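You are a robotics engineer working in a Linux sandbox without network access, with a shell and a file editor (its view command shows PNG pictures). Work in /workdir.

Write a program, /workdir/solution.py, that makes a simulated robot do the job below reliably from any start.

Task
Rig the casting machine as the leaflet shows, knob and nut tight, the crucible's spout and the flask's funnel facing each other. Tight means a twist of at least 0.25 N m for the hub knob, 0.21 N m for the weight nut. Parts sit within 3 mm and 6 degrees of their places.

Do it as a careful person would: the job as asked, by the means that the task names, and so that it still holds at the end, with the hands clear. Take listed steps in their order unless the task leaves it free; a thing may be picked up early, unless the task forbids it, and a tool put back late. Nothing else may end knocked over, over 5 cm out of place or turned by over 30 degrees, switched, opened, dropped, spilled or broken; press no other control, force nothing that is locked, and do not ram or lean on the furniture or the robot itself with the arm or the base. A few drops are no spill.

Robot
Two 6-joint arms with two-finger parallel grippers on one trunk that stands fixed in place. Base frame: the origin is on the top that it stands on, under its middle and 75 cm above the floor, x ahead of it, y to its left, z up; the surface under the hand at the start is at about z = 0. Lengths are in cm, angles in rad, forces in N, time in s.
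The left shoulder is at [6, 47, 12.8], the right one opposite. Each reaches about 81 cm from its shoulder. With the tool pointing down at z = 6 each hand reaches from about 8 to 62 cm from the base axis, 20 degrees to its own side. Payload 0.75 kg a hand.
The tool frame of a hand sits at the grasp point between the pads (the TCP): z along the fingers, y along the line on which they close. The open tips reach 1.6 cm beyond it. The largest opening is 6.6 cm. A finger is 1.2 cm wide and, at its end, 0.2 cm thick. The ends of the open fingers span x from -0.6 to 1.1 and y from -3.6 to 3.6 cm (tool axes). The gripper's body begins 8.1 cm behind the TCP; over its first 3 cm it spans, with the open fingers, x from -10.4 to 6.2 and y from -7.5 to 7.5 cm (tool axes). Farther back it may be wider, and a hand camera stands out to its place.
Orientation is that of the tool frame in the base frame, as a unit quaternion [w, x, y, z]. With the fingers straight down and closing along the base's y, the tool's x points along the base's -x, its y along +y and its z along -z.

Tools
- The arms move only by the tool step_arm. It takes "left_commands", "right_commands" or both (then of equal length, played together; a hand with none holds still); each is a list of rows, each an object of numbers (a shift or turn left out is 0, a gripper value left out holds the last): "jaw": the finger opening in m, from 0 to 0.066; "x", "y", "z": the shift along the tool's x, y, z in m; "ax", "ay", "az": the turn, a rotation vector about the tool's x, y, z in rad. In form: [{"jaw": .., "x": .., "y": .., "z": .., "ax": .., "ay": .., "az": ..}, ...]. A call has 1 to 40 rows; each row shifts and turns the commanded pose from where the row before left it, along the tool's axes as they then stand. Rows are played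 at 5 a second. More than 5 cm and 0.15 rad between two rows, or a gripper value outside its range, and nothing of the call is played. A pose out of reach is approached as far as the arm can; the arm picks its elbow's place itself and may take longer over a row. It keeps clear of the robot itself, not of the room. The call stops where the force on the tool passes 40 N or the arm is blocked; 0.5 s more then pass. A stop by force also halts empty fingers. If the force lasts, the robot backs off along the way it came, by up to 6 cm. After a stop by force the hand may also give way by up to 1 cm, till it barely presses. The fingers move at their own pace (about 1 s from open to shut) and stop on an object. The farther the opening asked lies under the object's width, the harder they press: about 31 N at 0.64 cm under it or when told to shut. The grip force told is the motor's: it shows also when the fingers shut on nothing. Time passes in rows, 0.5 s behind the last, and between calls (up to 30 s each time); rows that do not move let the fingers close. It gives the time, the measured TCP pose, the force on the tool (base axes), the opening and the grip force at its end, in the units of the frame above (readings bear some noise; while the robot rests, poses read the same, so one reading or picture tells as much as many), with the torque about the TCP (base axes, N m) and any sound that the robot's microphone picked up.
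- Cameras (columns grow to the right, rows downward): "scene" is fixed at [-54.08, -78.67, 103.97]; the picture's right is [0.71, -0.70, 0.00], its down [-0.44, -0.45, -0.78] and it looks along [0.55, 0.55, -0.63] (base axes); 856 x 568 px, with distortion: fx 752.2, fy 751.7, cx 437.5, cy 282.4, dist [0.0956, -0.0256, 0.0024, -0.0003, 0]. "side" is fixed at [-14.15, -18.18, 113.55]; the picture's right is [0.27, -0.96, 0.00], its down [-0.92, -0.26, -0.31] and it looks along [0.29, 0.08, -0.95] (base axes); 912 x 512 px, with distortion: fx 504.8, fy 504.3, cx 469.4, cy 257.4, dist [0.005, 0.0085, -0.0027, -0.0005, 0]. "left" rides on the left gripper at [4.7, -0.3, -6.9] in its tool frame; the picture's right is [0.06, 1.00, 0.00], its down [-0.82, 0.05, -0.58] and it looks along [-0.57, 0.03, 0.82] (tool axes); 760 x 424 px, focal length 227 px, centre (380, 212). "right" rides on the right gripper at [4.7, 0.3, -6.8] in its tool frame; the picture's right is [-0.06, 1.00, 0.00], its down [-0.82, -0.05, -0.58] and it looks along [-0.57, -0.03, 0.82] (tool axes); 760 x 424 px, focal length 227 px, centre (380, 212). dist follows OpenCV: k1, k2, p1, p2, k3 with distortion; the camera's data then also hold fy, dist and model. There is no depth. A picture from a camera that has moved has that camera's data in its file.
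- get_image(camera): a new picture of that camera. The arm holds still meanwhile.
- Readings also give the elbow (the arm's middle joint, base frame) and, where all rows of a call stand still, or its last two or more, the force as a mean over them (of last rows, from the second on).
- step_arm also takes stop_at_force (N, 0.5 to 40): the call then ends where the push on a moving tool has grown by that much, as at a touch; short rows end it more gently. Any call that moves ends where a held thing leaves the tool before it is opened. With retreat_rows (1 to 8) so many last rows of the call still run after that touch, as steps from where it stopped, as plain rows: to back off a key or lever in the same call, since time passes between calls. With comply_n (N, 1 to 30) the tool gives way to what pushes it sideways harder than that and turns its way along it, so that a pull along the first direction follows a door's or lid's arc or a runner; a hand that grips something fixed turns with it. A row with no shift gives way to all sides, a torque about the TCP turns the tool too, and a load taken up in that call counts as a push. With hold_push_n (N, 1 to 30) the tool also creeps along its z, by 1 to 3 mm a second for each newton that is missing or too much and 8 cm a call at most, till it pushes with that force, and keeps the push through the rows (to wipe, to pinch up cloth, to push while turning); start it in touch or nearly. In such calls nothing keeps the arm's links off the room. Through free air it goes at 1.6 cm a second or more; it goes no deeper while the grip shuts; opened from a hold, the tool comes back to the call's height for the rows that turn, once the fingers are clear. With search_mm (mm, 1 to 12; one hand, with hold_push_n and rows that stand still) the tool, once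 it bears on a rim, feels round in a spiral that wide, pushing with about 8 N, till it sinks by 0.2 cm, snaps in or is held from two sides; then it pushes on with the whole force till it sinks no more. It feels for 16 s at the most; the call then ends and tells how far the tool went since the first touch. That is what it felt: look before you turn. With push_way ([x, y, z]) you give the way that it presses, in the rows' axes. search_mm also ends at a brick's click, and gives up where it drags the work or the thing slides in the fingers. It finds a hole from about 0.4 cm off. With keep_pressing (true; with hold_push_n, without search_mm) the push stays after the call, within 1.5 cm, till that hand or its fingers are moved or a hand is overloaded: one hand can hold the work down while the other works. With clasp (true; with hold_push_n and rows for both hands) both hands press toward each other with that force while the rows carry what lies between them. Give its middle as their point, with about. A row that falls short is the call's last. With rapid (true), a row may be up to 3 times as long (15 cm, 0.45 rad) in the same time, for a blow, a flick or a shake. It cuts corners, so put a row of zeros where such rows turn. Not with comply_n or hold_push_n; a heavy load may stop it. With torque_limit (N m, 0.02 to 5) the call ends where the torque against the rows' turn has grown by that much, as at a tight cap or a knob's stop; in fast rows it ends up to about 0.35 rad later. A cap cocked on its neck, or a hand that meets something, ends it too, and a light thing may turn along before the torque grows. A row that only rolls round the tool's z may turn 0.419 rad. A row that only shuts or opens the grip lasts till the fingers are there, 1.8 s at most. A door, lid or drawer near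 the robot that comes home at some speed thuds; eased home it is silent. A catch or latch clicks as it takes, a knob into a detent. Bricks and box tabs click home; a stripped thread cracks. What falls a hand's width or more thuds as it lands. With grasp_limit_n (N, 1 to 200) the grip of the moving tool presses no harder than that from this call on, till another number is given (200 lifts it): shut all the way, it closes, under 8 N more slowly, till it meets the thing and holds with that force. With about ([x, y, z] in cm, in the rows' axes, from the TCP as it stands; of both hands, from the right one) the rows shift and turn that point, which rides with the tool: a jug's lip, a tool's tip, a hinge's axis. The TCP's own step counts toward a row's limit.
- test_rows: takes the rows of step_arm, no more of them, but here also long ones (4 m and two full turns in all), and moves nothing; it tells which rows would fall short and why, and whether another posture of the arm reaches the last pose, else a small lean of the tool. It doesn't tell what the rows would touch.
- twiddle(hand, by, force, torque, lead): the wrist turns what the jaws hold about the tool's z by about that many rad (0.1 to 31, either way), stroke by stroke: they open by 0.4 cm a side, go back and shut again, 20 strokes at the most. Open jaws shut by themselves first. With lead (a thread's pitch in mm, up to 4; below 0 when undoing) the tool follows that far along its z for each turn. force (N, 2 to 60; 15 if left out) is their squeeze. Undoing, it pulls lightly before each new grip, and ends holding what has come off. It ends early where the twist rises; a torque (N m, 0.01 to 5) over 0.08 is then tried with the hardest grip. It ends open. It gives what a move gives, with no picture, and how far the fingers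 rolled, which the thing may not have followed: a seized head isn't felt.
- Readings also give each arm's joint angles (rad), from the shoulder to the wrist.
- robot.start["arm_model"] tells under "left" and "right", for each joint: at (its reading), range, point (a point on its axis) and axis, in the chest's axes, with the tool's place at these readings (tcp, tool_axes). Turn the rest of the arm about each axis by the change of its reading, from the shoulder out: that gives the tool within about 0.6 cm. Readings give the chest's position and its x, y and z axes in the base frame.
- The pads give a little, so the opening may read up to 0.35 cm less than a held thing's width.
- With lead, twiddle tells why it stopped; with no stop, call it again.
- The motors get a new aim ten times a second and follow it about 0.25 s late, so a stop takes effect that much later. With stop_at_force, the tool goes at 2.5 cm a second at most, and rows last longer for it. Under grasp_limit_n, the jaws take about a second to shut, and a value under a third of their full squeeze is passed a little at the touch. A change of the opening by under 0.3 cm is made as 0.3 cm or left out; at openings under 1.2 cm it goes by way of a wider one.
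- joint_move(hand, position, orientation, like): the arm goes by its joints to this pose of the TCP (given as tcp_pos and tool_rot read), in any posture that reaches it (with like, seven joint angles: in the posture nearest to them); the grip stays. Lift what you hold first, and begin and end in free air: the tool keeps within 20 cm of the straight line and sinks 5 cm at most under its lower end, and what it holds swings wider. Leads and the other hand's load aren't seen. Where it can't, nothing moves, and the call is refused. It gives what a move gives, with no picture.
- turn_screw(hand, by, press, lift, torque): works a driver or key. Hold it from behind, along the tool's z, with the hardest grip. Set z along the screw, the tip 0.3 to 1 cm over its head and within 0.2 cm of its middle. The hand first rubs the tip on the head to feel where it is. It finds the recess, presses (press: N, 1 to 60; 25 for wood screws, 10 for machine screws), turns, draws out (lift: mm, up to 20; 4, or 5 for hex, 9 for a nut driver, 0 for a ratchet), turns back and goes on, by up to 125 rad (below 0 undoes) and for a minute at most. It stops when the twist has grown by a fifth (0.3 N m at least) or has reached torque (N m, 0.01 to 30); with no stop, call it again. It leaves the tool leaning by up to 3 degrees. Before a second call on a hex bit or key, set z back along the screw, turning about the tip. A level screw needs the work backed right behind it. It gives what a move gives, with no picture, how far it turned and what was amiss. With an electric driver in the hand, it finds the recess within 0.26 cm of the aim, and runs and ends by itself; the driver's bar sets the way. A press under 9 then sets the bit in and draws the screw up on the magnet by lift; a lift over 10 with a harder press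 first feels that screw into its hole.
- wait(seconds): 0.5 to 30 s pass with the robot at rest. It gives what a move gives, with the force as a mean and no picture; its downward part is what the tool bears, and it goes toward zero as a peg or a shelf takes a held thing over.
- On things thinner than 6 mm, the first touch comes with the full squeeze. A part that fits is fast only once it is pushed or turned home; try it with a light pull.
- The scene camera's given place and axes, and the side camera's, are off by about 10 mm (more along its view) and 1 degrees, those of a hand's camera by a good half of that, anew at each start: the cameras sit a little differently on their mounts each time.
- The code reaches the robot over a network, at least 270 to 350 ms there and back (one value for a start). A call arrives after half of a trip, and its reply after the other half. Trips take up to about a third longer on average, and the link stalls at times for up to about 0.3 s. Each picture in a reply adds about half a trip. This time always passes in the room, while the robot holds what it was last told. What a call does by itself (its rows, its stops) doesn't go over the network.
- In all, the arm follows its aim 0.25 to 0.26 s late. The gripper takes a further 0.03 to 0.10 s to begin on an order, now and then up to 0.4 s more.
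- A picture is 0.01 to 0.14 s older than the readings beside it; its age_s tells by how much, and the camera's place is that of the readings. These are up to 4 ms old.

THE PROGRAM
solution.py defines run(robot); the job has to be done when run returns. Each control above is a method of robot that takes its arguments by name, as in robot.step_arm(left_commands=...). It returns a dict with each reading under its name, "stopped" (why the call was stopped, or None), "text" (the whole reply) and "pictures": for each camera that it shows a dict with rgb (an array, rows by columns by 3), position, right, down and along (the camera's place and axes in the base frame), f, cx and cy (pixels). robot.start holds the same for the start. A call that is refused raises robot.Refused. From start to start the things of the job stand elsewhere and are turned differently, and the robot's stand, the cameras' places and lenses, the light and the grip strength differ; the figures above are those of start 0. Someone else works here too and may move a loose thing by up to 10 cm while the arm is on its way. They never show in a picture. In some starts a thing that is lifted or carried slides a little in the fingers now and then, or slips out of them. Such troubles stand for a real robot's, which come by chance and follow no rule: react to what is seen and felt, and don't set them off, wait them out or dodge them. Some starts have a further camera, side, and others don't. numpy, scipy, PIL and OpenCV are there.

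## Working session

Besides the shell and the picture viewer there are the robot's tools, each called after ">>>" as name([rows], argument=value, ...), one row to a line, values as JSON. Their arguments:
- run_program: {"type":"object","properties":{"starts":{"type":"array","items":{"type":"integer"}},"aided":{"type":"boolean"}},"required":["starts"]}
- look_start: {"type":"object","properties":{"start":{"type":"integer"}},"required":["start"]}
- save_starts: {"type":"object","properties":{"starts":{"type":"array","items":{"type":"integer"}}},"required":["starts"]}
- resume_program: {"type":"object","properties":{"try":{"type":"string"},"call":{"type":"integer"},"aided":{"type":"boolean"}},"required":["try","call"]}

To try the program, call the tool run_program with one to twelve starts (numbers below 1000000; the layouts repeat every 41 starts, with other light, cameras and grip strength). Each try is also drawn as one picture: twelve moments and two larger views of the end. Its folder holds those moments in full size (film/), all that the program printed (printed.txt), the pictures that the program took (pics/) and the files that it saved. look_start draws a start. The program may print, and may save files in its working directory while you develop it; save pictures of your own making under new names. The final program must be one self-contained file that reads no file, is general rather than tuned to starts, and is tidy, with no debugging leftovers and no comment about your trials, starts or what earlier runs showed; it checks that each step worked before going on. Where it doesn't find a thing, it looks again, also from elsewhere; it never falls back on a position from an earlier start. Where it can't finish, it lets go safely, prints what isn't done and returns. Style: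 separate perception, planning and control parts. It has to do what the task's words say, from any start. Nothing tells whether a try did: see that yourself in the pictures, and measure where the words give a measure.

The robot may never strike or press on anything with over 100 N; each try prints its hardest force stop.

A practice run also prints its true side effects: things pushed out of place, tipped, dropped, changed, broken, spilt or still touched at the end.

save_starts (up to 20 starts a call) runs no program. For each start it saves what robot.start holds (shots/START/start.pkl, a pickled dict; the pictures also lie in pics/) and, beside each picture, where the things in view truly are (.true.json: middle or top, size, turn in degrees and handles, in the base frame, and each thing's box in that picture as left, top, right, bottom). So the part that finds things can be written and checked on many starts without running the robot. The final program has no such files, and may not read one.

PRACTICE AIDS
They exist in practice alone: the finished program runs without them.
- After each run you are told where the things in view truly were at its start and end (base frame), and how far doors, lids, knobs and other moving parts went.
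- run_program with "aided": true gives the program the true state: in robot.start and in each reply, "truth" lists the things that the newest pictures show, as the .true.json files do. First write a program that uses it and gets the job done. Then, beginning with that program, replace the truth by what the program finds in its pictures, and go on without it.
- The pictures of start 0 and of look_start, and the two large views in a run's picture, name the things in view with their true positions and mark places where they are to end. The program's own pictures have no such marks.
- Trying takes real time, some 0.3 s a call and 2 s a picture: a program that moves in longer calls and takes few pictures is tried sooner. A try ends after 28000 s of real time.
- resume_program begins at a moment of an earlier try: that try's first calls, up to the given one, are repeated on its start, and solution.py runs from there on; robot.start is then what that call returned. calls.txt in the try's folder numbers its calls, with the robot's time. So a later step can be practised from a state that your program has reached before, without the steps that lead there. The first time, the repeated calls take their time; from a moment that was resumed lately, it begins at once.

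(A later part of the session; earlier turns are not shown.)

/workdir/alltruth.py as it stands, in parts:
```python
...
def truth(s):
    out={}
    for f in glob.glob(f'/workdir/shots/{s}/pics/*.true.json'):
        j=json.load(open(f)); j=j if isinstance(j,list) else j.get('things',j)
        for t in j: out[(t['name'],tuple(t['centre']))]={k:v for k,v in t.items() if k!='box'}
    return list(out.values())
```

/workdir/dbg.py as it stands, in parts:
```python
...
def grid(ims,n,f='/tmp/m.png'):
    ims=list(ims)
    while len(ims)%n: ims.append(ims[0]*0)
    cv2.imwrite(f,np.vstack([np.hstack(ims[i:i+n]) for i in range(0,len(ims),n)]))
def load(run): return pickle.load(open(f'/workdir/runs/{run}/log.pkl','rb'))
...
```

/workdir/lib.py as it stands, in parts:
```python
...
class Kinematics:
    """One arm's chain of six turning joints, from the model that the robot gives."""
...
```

```bash
cd /workdir && cat x_log.py x3.py dbg.py alltruth.py parts0.py cal0.py cal1.py cal2.py cal3.py build.py py
```

```text
import pickle
np.set_printoptions(precision=2,suppress=True,linewidth=170)
LOG=[]
def shot(A,tag=''):
    r=A.robot.get_image(camera=A.side)
    LOG.append(dict(side=A.side,tag=tag,pic=r['pictures'][A.side],r={k:v for k,v in A.reply.items() if k!='pictures'},tool=A.tool,truth=r.get('truth')))
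def save(robot): pickle.dump(dict(start=robot.start,log=LOG),open('log.pkl','wb'))
def err(A,g): return (A.tool[:3,3]-g[:3,3])*10, np.degrees(rotvec_of(A.tool[:3,:3]@g[:3,:3].T))
SURVEY=[(33,22,24,0,0),(35,26,23,0,0.45),(30,10,23,-90,0.1),(30,30,24,-80,-0.1),(25,12,24,-170,0.0),(17,20,23,-175,0.3),(31,30,24,90,0.0),(32,46,24,85,0.25)]
def run(robot):
    L=Arm(robot,'left'); R=Arm(robot,'right')
    for A in (L,R): A.move(A.tool,rest=3); shot(A,'start')
    R.move(tool_pose([28,-45,30],0))
    for A,sg in ((L,1),(R,-1)):
        for k,(x,y,z,yaw,nod) in enumerate(SURVEY):
            g=tool_pose([x,sg*y,z],sg*np.radians(yaw))@pose(rotation=turn(-nod*Y))
            try: A.move(g,rest=4); shot(A,'survey')
            except Blocked as e: print(k,e,A.reply['text'][-400:-150])
        A.move(tool_pose([30,sg*40,25],0),gap=3.0,rest=5); shot(A,'gap')
        A.move(tool_pose([28,sg*45,30],0),gap=6.6)
    save(robot)
from lib import *
import pickle
np.set_printoptions(precision=2,suppress=True,linewidth=170)
def overlay(view,items,scale=3,crop=True,pad=15,size=None,others=()):
    im=cv2.resize(view.rgb[:,:,::-1],None,fx=scale,fy=scale,interpolation=cv2.INTER_CUBIC); allp=[]
    for k,(s,T) in enumerate(items):
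        pts,_=view.outline(s,T,[it for j,it in enumerate(items) if j!=k]+list(others))
        px=view.pixel(apply(T,pts)); allp.append(px)
        for u in px: cv2.circle(im,tuple(np.round(((u+0.5)*scale-0.5)*16).astype(int)),12,[(255,0,255),(0,255,255),(255,255,0),(0,255,0)][k%4],-1,cv2.LINE_AA,4)
    px=np.vstack(allp)
    if crop and len(px):
        lo=np.clip(px.min(0)-pad,0,view.size).astype(int)*scale; hi=np.clip(px.max(0)+pad,0,view.size).astype(int)*scale
        im=im[lo[1]:hi[1],lo[0]:hi[0]]
    im=np.ascontiguousarray(im[::-1,::-1])
    if size:
        k=min(size[0]/im.shape[1],size[1]/im.shape[0]); im=cv2.resize(im,None,fx=k,fy=k,interpolation=cv2.INTER_AREA)
        out=np.zeros((size[1],size[0],3),np.uint8); out[:im.shape[0],:im.shape[1]]=im[:size[1],:size[0]]; im=out
    return im
def grid(ims,n,f='/tmp/m.png'):
    ims=list(ims)
    while len(ims)%n: ims.append(ims[0]*0)
    cv2.imwrite(f,np.vstack([np.hstack(ims[i:i+n]) for i in range(0,len(ims),n)]))
def load(run): return pickle.load(open(f'/workdir/runs/{run}/log.pkl','rb'))
def Rz(d): return turn(np.radians(d)*Z)
import json,glob,pickle,numpy as np
def truth(s):
    out={}
    for f in glob.glob(f'/workdir/shots/{s}/pics/*.true.json'):
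        j=json.load(open(f)); j=j if isinstance(j,list) else j.get('things',j)
        for t in j: out[(t['name'],tuple(t['centre']))]={k:v for k,v in t.items() if k!='box'}
    return list(out.values())
from multifit import *
Q=dict(
 washer=dict(c=0.06,h=0.565),
 weight=dict(c=0.1,h=0.46,hc=0.05),
 knob=dict(r=1.98,c=0.2,cz=0.2,h=0.65),
 nut=dict(r=1.5,c=0.12,h=0.45),
 cradle=dict(w=0.8,z=0.9,hx=1.6,hr=0.36),
 carriage=dict(t=0.8,ro=2.25,ri=1.85,c=0.08,hx=1.4,hr=0.36),
 crucible=dict(r0=1.6,r1=2.4,c=0.1,ri=2.0,sz=2.8,sr=0.7,fz=0.6,fr=1.2,tip=3.85),
 flask=dict(),
 rod=dict(gz=7.6,c=0.15,sr=0.4),
)
def washer(p):
    s=Shape(); s.lathe([(1.5,0),(1.5,0.8-p['c']),(1.5-p['c'],0.8)],rims=(2,),hollows=[s.bore(p['h'],0,0.8)]); s.circle(p['h'],0.8); return s
def weight(p):
    s=Shape(); c=p['c']; s.lathe([(2.3-c,0),(2.3,c),(2.3,1.4-c),(2.3-c,1.4)],rims=(1,2),limbs=(1,),hollows=[s.bore(p['h'],0,1.4)]); s.circle(p['h'],1.4); return s
def knob(p):
    s=Shape(); c=p['c'];r=p['r']; s.lathe([(r-c,0),(r,p['cz']),(r,2.2-p['cz']),(r-c,2.2)],rims=(1,2,3),limbs=(1,),hollows=[s.bore(p['h'],0,2.2)]); s.circle(p['h'],2.2); return s
def nut(p):
    s=Shape(); c=p['c'];r=p['r']; s.lathe([(r-c,0),(r,c),(r,1.6-c),(r-c,1.6)],rims=(1,3),limbs=(1,),hollows=[s.bore(p['h'],0,1.6)]); s.circle(p['h'],1.6); return s
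def cradle(p):
    s=Shape(); w,z=p['w'],p['z']; hs=[pose([k*p['hx'],0,0]) for k in(-1,1)]
    s.block((-2.4,-2.6,0),(2.4,2.6,z),[s.bore(p['hr'],0,z,h) for h in hs])
    for h in hs: s.circle(p['hr'],z,h)
    sec=np.array([(-2.6,0),(-2.6,2.7),(-w,z),(w,z),(2.6,2.7),(2.6,0)])
    for k in (-1,1):
        s.solid(np.array([(x,k*y,zz) for x in(-2.4,2.4) for y,zz in((w,z),(2.6,z),(2.6,2.7))]))
        s.loop(np.c_[np.full(6,k*2.4),sec])
    for y,zz in sec: s.line((-2.4,y,zz),(2.4,y,zz))
    return s
def carriage(p):
    s=Shape(); t=p['t']; hs=[pose([k*p['hx'],0,0]) for k in(-1,1)]
    b,top=s.block((-2.4,-2.4,0),(2.4,2.4,t),[s.bore(p['hr'],0,t,h) for h in hs]); s.loop(b); s.loop(top)
    for i in range(4): s.line(b[i],top[i])
    for h in hs: s.circle(p['hr'],t,h)
    s.lathe([(p['ro'],t),(p['ro'],1.8-p['c']),(p['ro']-p['c'],1.8)],rims=(1,),limbs=(0,),hollows=[s.bore(p['ri'],t,1.8)]); s.circle(p['ri'],1.8)
    return s
def crucible(p):
    s=Shape()
    s.lathe([(p['r0'],0),(p['r1'],3.7-p['c']),(p['r1']-p['c'],3.7)],rims=(0,1),limbs=(0,),hollows=[s.turned([(p['fr'],p['fz']),(p['ri']+0.01,3.71)],outer=True)]); s.circle(p['ri'],3.7)
    s.circle(p['fr'],p['fz'])
    s.lathe([(p['sr'],2.3),(p['sr'],p['tip'])],pose([0,0,p['sz']],turn(Y*np.pi/2)),rims=(1,),limbs=(0,))
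    return s
def flask(p):
    s=Shape(); s.lathe([(2.5,-2.75),(2.5,2.75)],pose([0,0,2.5],turn(Y*np.pi/2)),rims=(0,1),limbs=(0,)); return s
def rod(p):
    s=Shape(); c=p['c']
    s.lathe([(0.7,p['gz']),(0.7,10-c),(0.7-c,10)],rims=(0,1),limbs=(0,)); s.lathe([(p['sr'],2.1),(p['sr'],p['gz'])],limbs=(0,)); return s
names=dict(washer='thick washer',weight='counterweight',knob='hub knob',nut='weight nut',rod='stop rod',cradle='flask cradle',flask='plaster flask',carriage='crucible carriage',crucible='crucible')
def truth_pose(t):
    c=np.array(t['centre'],float); R=Rz(t['yaw']); o=c-[0,0,t['size'][2]/2]; o[2]=t['foot_top_z'][0]
    if t['name']=='crucible': o-=R[:,0]*0.75
    return pose(o,R)
from parts0 import *
import parts0, dims
Q['washer'].update(c=0.03,h=0.55); Q['weight'].update(c=0.12,h=0.45); Q['knob'].update(r=1.96,c=0.14,cz=0.2,h=0.65); Q['nut'].update(r=1.48,c=0.04,h=0.47)
Q['cradle'].update(w=0.85,z=0.93,hx=1.4,hr=0.34); Q['carriage'].update(t=0.94,ro=2.24,ri=1.76,c=0.02,hx=1.4,hr=0.32)
Q['crucible'].update(r0=1.6,r1=2.4,c=0.02,ri=1.97,sz=2.8,sr=0.7,fz=0.7,fr=1.25,tip=3.8)
def fingers(gap):
    s=Shape(0.1)
    for sg in (-1,1):
        m=lambda x,y,z:np.array([x,sg*(gap/2+y),z])
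        A=m(.485,0,1.6);B=m(-.485,0,1.6);A2=m(.485,.13,1.6);far=m(-3.04,.72,-5.4); near=m(1.40,2.225,-3.0)
        s.line(A,B); s.line(B,far); s.line(A2,near)
    return s
def blocker(gap,grow=0.0):
    s=Shape(0.1)
    for sg in (-1,1):
        m=lambda pts:np.array([[x,sg*(gap/2+y),z] for x,y,z in pts])
        s.solid(m([(.485+grow,-grow,1.6+grow),(-.485-grow,-grow,1.6+grow),(.485+grow,.13+grow,1.6+grow),(-.485,.13,1.6),(-3.04-grow,.72-grow,-5.4),(1.9,.5,-5.4),(1.9+grow,3.3+grow,-5.4),(-3.04,3.3,-5.4)]))
        s.solid(m([(x,y,z) for y in (.35,3.4) for x,z in ((0,-3),(1.5,-3.2),(2.1,-3.8),(2.4,-4.6),(2.4,-6.5),(2.4,-9),(-3.2,-9),(-3.2,-5.5))]))
    return s
def mount_of(d,side):
    es=[e for e in d['log'] if e['side']==side and e['tag']=='gap' and e['r'][side+'_finger_gap']>1]
    mount=inverse(es[0]['tool'])@View(es[0]['pic']).camera
    e=es[-1]; v=View(e['pic'],mount); S=fingers(6.6)
    T,sc=slide_search(v,S,np.eye(4),30)
    T=fit_edges(v,S,T,[.5,.5,.5,.01,.01,.01],reaches=(12,8,6,3,2),prior=np.eye(4)).pose
    obs=[dict(view=View(e['pic'],mount),pose=T.copy(),prior=np.eye(4),sigma=[.5,.5,.5,.01,.01,.01],arg=e['r'][side+'_finger_gap'],group=0) for e in es]
    multifit(lambda p,g:fingers(g),{},[],obs,iters=5,verbose=False)
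    return mount,inverse(obs[0]['pose'])@mount
def board():
    s=Shape(0.2); b,t=s.block((-6.5,-12.5,0),(6.5,12.5,1)); s.loop(t); return s
def merge(items):
    s=Shape(0.1)
    for S,T in items:
        k=max(1,int(round(S.spacing/0.1)))
        s.add_edge(apply(T,S.points),S.tangents@T[:3,:3].T)
        s.cones+=[(T@f,a,b) for f,a,b in S.cones]
        tr=lambda F:(F@inverse(T)).astype(np.float32)
        s.solids+=[(apply(T,m),r,tr(F),[tr(h) for h in H]) for m,r,F,H in S.solids]
    return s
def landmarks(truth):
    out=[]
    for t in truth:
        if t['tilt']>0: continue
        for tag,n in names.items():
            if t['name']==n: out.append((getattr(parts0,tag)(Q[tag]),truth_pose(t)))
        if t['name']=='weight board': out.append((board(),truth_pose(t)))
    return out
from cal0 import *
import sys
def locate(v,S,C0):
    """camera pose from the landmarks; the scene is fitted about a point in view"""
    best=None
    ctr=v.on_level(np.array([380,80.]),0)
    Sx=merge([(S,pose(-ctr))])
    for roll in (0,-0.06,0.06):
        T0=pose(ctr,turn(roll*Z))
        T,sc=slide_search(v,Sx,T0,36)
        F=fit_edges(v,Sx,T,[3,3,2,.08,.08,.08],reaches=(12,9,6,4,3,2),prior=pose(ctr))
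        if best is None or F.support*F.count**.3>best.support*best.count**.3: best=F
        if F.support>0.55: break
    W=best.pose@pose(-ctr)
    return inverse(W)@v.camera,best,W
if __name__=='__main__':
  for run in sys.argv[1:]:
    d=load(run); S=merge(landmarks(d['start']['truth'])); out=[]; ims=[]
    B=blocker(6.6,0.1)
    for side in ('left','right'):
        nom,M=mount_of(d,side)
        for i,e in enumerate(d['log']):
            if e['side']!=side or e['tag']!='cal': continue
            v=View(e['pic'],e['tool']@M); v.blockers=[(B,e['tool'])]
            C,F,W=locate(v,S,v.camera)
            Tt=C@inverse(M)
            print(side,i,'%.2f %d'%(F.support,F.count),e['tool'][:3,3],difference(Tt,e['tool'])*[1,1,1,57,57,57],np.sqrt(np.diag(F.spread))[3:]*57)
            out.append(dict(i=i,side=side,C=C,M=M,nom=nom,support=F.support,count=F.count,spread=F.spread,ctr=F.pose[:3,3],q=np.array(e['r'][side+'_joint angles'])[Kinematics.JOINTS],tool=e['tool']))
            ims.append(overlay(v,[(S,W)],scale=1,crop=False)[212:])
    pickle.dump(out,open(f'runs/{run}/cams.pkl','wb'))
    grid(ims[::3],2)
from cal0 import *
from scipy.optimize import least_squares
def data(run,side):
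    d=load(run); kin=Kinematics(d['start'],side)
    cs=[c for c in pickle.load(open(f'runs/{run}/cams.pkl','rb')) if c['side']==side and c['support']>0.5 and c['count']>200]
    return kin,cs
def resid(Cp,c,floor=(0.03,0.001)):
    # scene-pose difference about the fitted centre, whitened
    W=c['C']@inverse(Cp); P=pose(c['ctr']); e=difference(W@P,P)
    L=np.linalg.cholesky(np.linalg.inv(c['spread']*4+np.diag([floor[0]**2]*3+[floor[1]**2]*3)))
    return L.T@e
def torques(kin,q):
    # gravity levers about each joint of elbow, wrist and hand
    T,J=kin.forward(q); 
    w=kin.wrist(T); h=T[:3,3]-10*T[:3,2]
    Jh=J[:3]+np.cross(J[3:].T,h-T[:3,3]).T
    return Jh[2]/30
def model(kind,kin,c,x):
    q=c['q']
    if kind=='mount': return c['tool']@nudged(c['M'],x[:6]),x[:6]*0
    if kind=='joints': return kin.forward(q+x[6:12])[0]@nudged(c['M'],x[:6]),0
    if kind=='joints+g': return kin.forward(q+x[6:12]+x[12:18]*torques(kin,q))[0]@nudged(c['M'],x[:6]),0
    if kind=='joints+gain': return kin.forward(q+x[6:12]+x[12:18]*(q-kin.rest))[0]@nudged(c['M'],x[:6]),0
    if kind=='joints+base': return nudged(np.eye(4),x[12:18])@kin.forward(q+x[6:12])[0]@nudged(c['M'],x[:6]),0
    if kind=='joints+g+base': return nudged(np.eye(4),x[18:24])@kin.forward(q+x[6:12]+x[12:18]*torques(kin,q))[0]@nudged(c['M'],x[:6]),0
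if __name__=='__main__':
 for run in ('009_start1','009_start28','009_start39'):
  for side in ('left','right'):
    kin,cs=data(run,side); print(run,side,len(cs))
    for kind,n in (('mount',6),('joints',12),('joints+g',18),('joints+gain',18),('joints+base',18),('joints+g+base',24)):
        sig=np.r_[[1,1,1,.02,.02,.02],[.1]*12,[.1]*6][:n]
        if kind=='joints+base': sig[12:15]=1
        if kind=='joints+g+base': sig[18:21]=1
        f=lambda x:np.r_[np.concatenate([resid(model(kind,kin,c,x)[0],c) for c in cs]),x/sig]
        r=least_squares(f,np.zeros(n),loss='soft_l1')
        E=np.array([difference(c['C']@inverse(model(kind,kin,c,r.x)[0])@pose(c['ctr']),pose(c['ctr'])) for c in cs])
        x=r.x.copy(); x[3:]*=57.3
        print('  %-14s cost %6.1f'%(kind,r.cost),np.median(np.abs(E),0)*[10,10,10,57,57,57],x)
from cal2 import *
from cal1 import locate
import os
def m2(kin,q,M,x):
    B=pose(x[12:15])@pose(kin.shoulder,turn([x[15],x[16],0]))@pose(-kin.shoulder)
    return B@kin.forward(q+x[6:12])[0]@nudged(M,x[:6])
def calib(run,side):
    kin,cs=data(run,side)
    sig=np.r_[[1,1,.3,.01,.01,.01],[.1]*6,[1]*3,[.01]*2]
    f=lambda x:np.r_[np.concatenate([resid(m2(kin,c['q'],c['M'],x),c) for c in cs]),x/sig]
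    r=least_squares(f,np.zeros(17),loss='soft_l1')
    return kin,cs[0]['M'],r.x
def views(run):
    d=load(run); out=[]
    for side in('left','right'):
        kin,M,x=calib(run,side)
        for e in d['log']:
            if e['side']==side and e['tag']=='cal':
                C=m2(kin,np.array(e['r'][side+'_joint angles'])[Kinematics.JOINTS],M,x)
                v=View(e['pic'],C); v.blockers=[(BL,C@inverse(M))]; v.side=side; out.append(v)
    return d,out
BL=blocker(6.6,0.1)
import sys,glob
src=''.join(open(f).read() for f in sorted(glob.glob('/workdir/src/*.py')))
open('/workdir/lib.py','w').write(src)
for f in sys.argv[1:]: src+='\n\n'+open(f).read()
open('/workdir/solution.py','w').write(src)
#!/bin/bash
PYTHONPATH=$PYTHONPATH:/workdir exec python3 "$@"
```

View /workdir/start0/pics/000_scene.png

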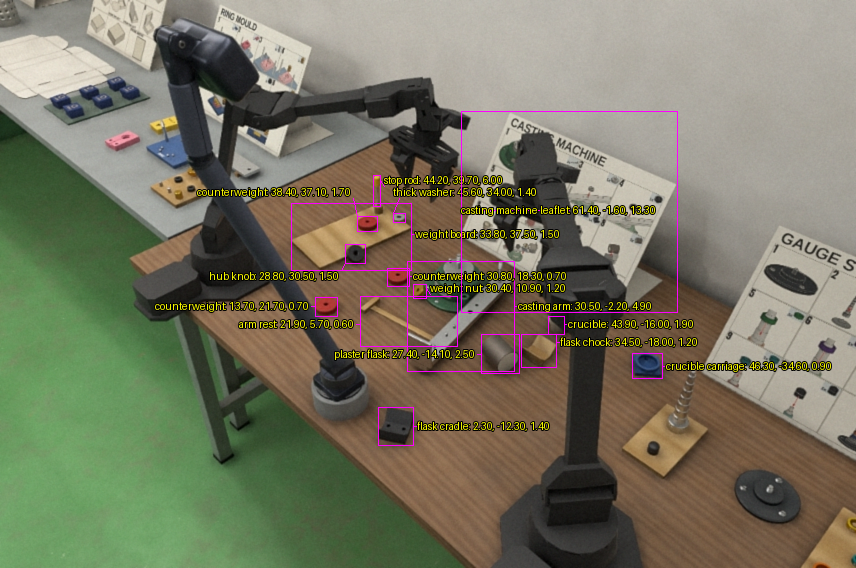

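```bash
cd /workdir && cat > /tmp/sv.py <<'E'
from dbg import *
import sys
d=load('010_start'+sys.argv[1])
ims=[]
for e in d['log']:
    if e['tag']=='survey': ims.append(np.ascontiguousarray(e['pic']['rgb'][::-1,::-1,::-1][130:]))
grid(ims[:8],2)
grid(ims[8:],2,'/tmp/m2.png')
for t in d['start']['truth']: print({k:v for k,v in t.items() if k not in('box',)})
E
./py /tmp/sv.py 0
```

```text
{'name': 'casting arm', 'centre': [30.5, -2.2, 4.9], 'size': [32.0, 5.4, 7.4], 'yaw': -170.0, 'tilt': 0, 'foot_top_z': [1.1, 8.6]}
{'name': 'thick washer', 'centre': [45.6, 34.0, 1.4], 'size': [3.0, 3.0, 0.8], 'yaw': 72.0, 'tilt': 0, 'foot_top_z': [1.0, 1.8]}
{'name': 'counterweight', 'centre': [30.8, 18.3, 0.7], 'size': [4.6, 4.6, 1.4], 'yaw': -105.0, 'tilt': 0, 'foot_top_z': [0.0, 1.4]}
{'name': 'counterweight', 'centre': [13.7, 21.7, 0.7], 'size': [4.6, 4.6, 1.4], 'yaw': -9.0, 'tilt': 0, 'foot_top_z': [0.0, 1.4]}
{'name': 'counterweight', 'centre': [38.4, 37.1, 1.7], 'size': [4.6, 4.6, 1.4], 'yaw': 7.0, 'tilt': 0, 'foot_top_z': [1.0, 2.4]}
{'name': 'stop rod', 'centre': [44.2, 39.7, 6.0], 'size': [1.4, 1.4, 10.0], 'yaw': -97.0, 'tilt': 0, 'foot_top_z': [1.0, 11.0]}
{'name': 'flask cradle', 'centre': [2.3, -12.3, 1.4], 'size': [4.8, 5.2, 2.7], 'yaw': -60.0, 'tilt': 0, 'foot_top_z': [0.0, 2.7]}
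{'name': 'plaster flask', 'centre': [27.4, -14.1, 2.5], 'size': [5.5, 5.0, 5.0], 'yaw': -104.0, 'tilt': 0, 'foot_top_z': [0.0, 5.0]}
{'name': 'crucible carriage', 'centre': [46.3, -34.6, 0.9], 'size': [4.8, 4.8, 1.8], 'yaw': 40.0, 'tilt': 0, 'foot_top_z': [0.0, 1.8]}
{'name': 'crucible', 'centre': [43.9, -16.0, 1.9], 'size': [6.3, 4.8, 3.7], 'yaw': 21.0, 'tilt': 0, 'foot_top_z': [0.0, 3.7]}
{'name': 'hub knob', 'centre': [28.8, 30.5, 1.5], 'size': [4.0, 4.0, 2.2], 'yaw': 110.0, 'tilt': 44, 'foot_top_z': [-1.1, 4.1]}
{'name': 'weight nut', 'centre': [30.4, 10.9, 1.2], 'size': [3.0, 3.0, 1.6], 'yaw': 88.0, 'tilt': 40, 'foot_top_z': [-0.8, 3.2]}
{'name': 'flask chock', 'centre': [34.5, -18.0, 1.2], 'size': [4.4, 5.2, 2.4], 'yaw': -90.0, 'tilt': 0, 'foot_top_z': [0.0, 2.4]}
{'name': 'arm rest', 'centre': [21.9, 5.7, 0.6], 'size': [21.2, 5.0, 1.2], 'yaw': -82.0, 'tilt': 0, 'foot_top_z': [0.0, 1.2]}
{'name': 'weight board', 'centre': [33.8, 37.5, 1.5], 'size': [13.0, 25.0, 3.0], 'yaw': -97.0, 'tilt': 0, 'foot_top_z': [0.0, 3.0]}
{'name': 'casting machine leaflet', 'centre': [61.4, -1.6, 13.3], 'size': [42.0, 19.3, 26.5], 'yaw': -90.0, 'tilt': 0, 'foot_top_z': [0.0, 26.5]}
```

View /tmp/m.png

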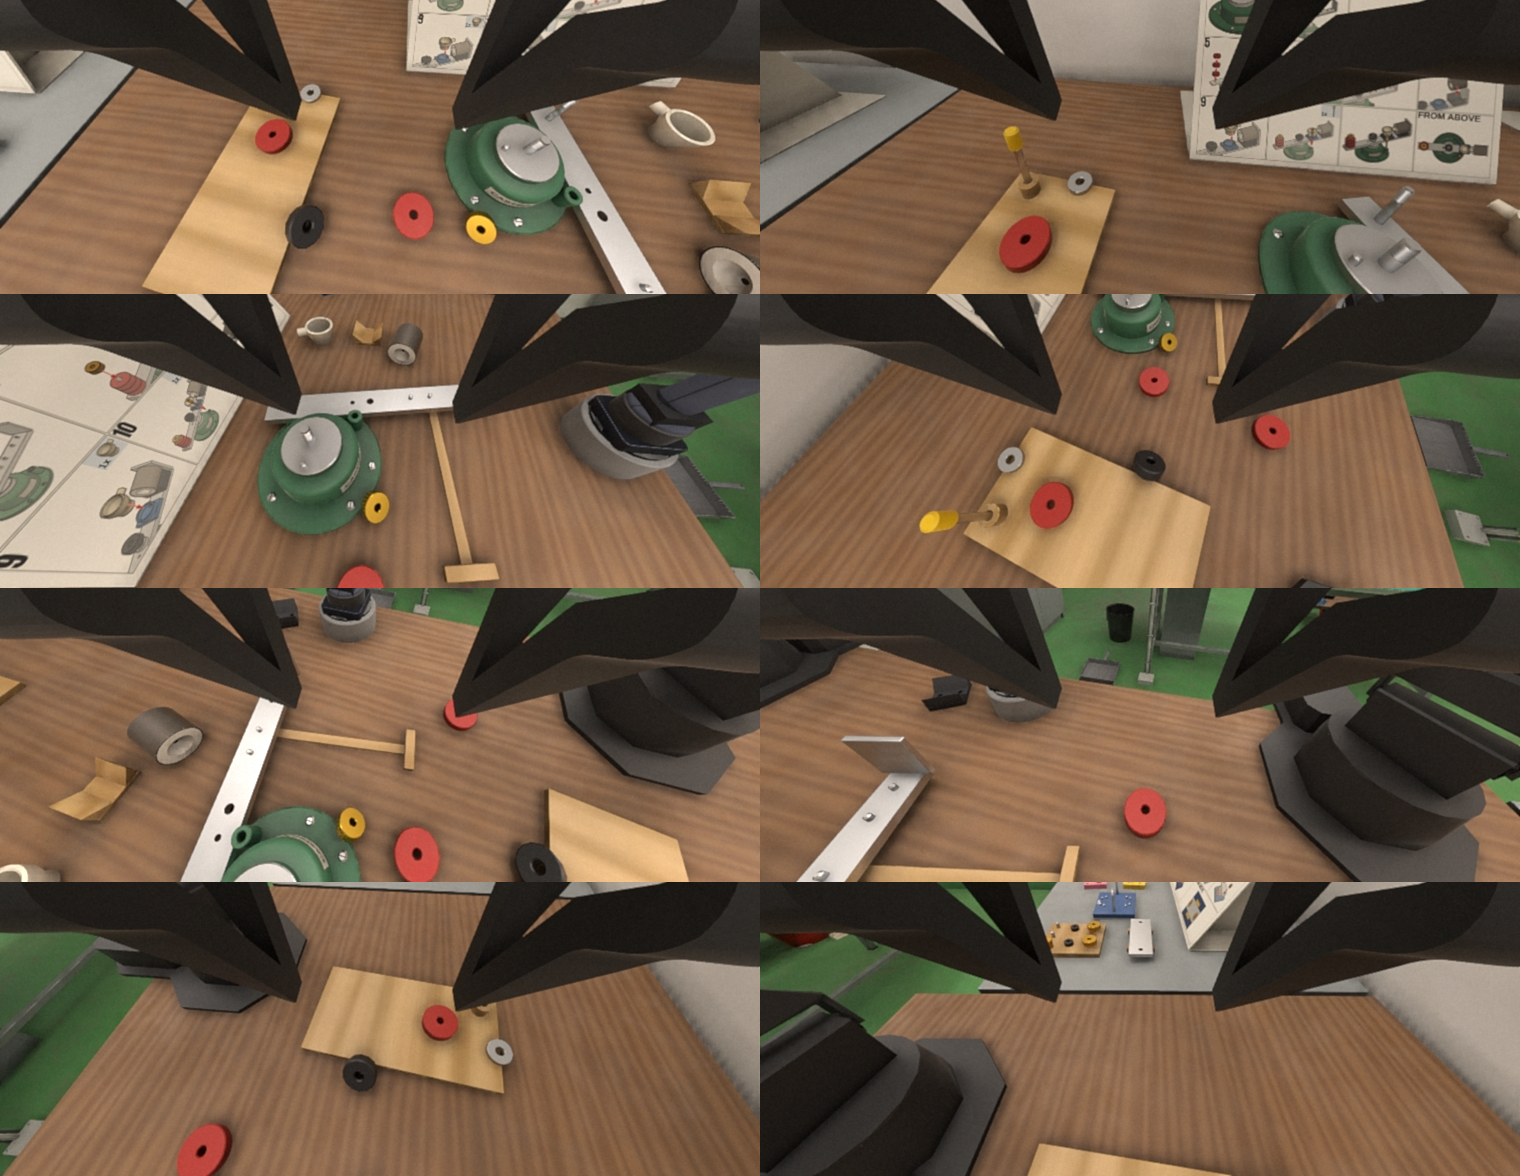

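```bash
cd /workdir && cat > /tmp/q.py <<'E'
from dbg import *
from alltruth import truth
d=load('010_start0'); k=Kinematics(d['start'],'left'); print(k.hand_length,k.shoulder,k.points)
for s in range(40):
    T={t['name']:t for t in truth(s)}
    b=np.array(T['flask chock']['centre'][:2])+[3,24.5]
    f=lambda n:(np.array(T[n]['centre'][:2])-b, T[n]['yaw']) if n in T else None
    print(s,b,*['%s %s'%f(n) if f(n) else '-' for n in('casting machine leaflet','weight board','arm rest')],T['flask chock']['yaw'],sep=' | ')
E
./py /tmp/q.py
```

```text
19.97455130928532 [ 5.99 47.   12.81] [[ 5.99 47.    8.01]
 [ 5.99 47.   12.81]
 [15.01 35.54 39.7 ]
 [27.18 20.06 43.23]
 [33.27 12.33 45.  ]
 [33.12 12.5  34.53]]
0 | [37.5  6.5] | [23.9 -8.1] -90.0 | [-3.7 31. ] -97.0 | [-15.6  -0.8] -82.0 | -90.0
1 | [37.5 -3.5] | [24.4  0. ] -90.0 | [-2. 27.] -90.0 | [-14.4  -7.6] -102.0 | -90.0
2 | [32.5 11.5] | [24.4  0. ] -90.0 | [-2. 27.] -90.0 | [-16.7   4.6] -86.0 | -90.0
3 | [37.5 -3.5] | [24.4 -1.5] -91.0 | [-1.2 27.2] -93.0 | [-10.7  -2.1] -69.0 | -90.0
4 | [32.5  1.5] | [23.6 -5.5] -91.0 | - | [-15.9   2.9] -77.0 | -90.0
5 | [37.5  6.5] | [24.4  0. ] -90.0 | [-2. 27.] -90.0 | [-14.5   0. ] -90.0 | -90.0
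6 | [37.5  6.5] | - | - | [-15.1  -1.5] -95.0 | -90.0
7 | [37.5 -3.5] | [24.4  0. ] -90.0 | [-2. 27.] -90.0 | [-20.4   1.8] -99.0 | -90.0
8 | [32.5  1.5] | [24.4  0. ] -90.0 | [-1.6 24.7] -89.0 | [-17.5  -7.6] -69.0 | -90.0
9 | [37.5 -3.5] | [22.4 -4.8] -94.0 | [-2. 27.] -90.0 | [-14.6   0. ] -90.0 | -90.0
10 | [37.5  6.5] | [24.5 -2.3] -89.0 | [-2. 27.] -90.0 | [-14.6   0. ] -90.0 | -90.0
11 | [37.5  1.5] | - | - | [-14.5   0. ] -90.0 | -90.0
12 | [37.5  6.5] | [24.4  0. ] -90.0 | [-2. 27.] -90.0 | [-14.5   0. ] -90.0 | -90.0
13 | [37.5  6.5] | [23.4 -0.4] -88.0 | [ 9.4 30.2] -89.0 | [-14.5   0. ] -90.0 | -90.0
14 | [37.5 -3.5] | [23.2 -3.3] -92.0 | [-5.4 25.9] -89.0 | [-15.3   0.4] -88.0 | -90.0
15 | [37.5 -3.5] | - | [-2.6 20.8] -90.0 | [-16.2   0.8] -99.0 | -90.0
16 | [37.5  6.5] | [24.4  0. ] -90.0 | [-2. 27.] -90.0 | [-14.5   0. ] -90.0 | -90.0
17 | [32.5 11.5] | [22.2 -1.7] -91.0 | - | [-14.5   0. ] -90.0 | -90.0
18 | [37.5  6.5] | - | - | [-16.3   0.4] -92.0 | -90.0
19 | [37.5 16.5] | [24.  -1.4] -92.0 | - | [-21.5   7.7] -91.0 | -90.0
20 | [32.5  1.5] | [24. -1.] -89.0 | - | [-16.2  -9.1] -104.0 | -90.0
21 | [37.5  6.5] | [24.4  0. ] -90.0 | [-4.2 31. ] -103.0 | [-14.5   0. ] -90.0 | -90.0
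22 | [32.5  6.5] | [24.4  0. ] -90.0 | - | [-11.    0.8] -79.0 | -90.0
23 | [37.5 -3.5] | - | - | - | -90.0
24 | [37.5  1.5] | - | [-2. 27.] -90.0 | [-16.9   0.3] -89.0 | -90.0
25 | [37.5  1.5] | - | - | [-15.2  -1.3] -91.0 | -90.0
26 | [37.5  6.5] | - | - | [-14.5   0. ] -90.0 | -90.0
27 | [37.5  1.5] | [24.4  0. ] -90.0 | [-0.6 27.7] -87.0 | [-14.6  -0.9] -89.0 | -90.0
28 | [32.5  1.5] | [24.4  0. ] -90.0 | [ 0.7 31.1] -88.0 | [-14.5   0. ] -90.0 | -90.0Traceback (most recent call last):
  File "/tmp/q.py", line 6, in <module>
    b=np.array(T['flask chock']['centre'][:2])+[3,24.5]
               ~^^^^^^^^^^^^^^^
KeyError: 'flask chock'
```

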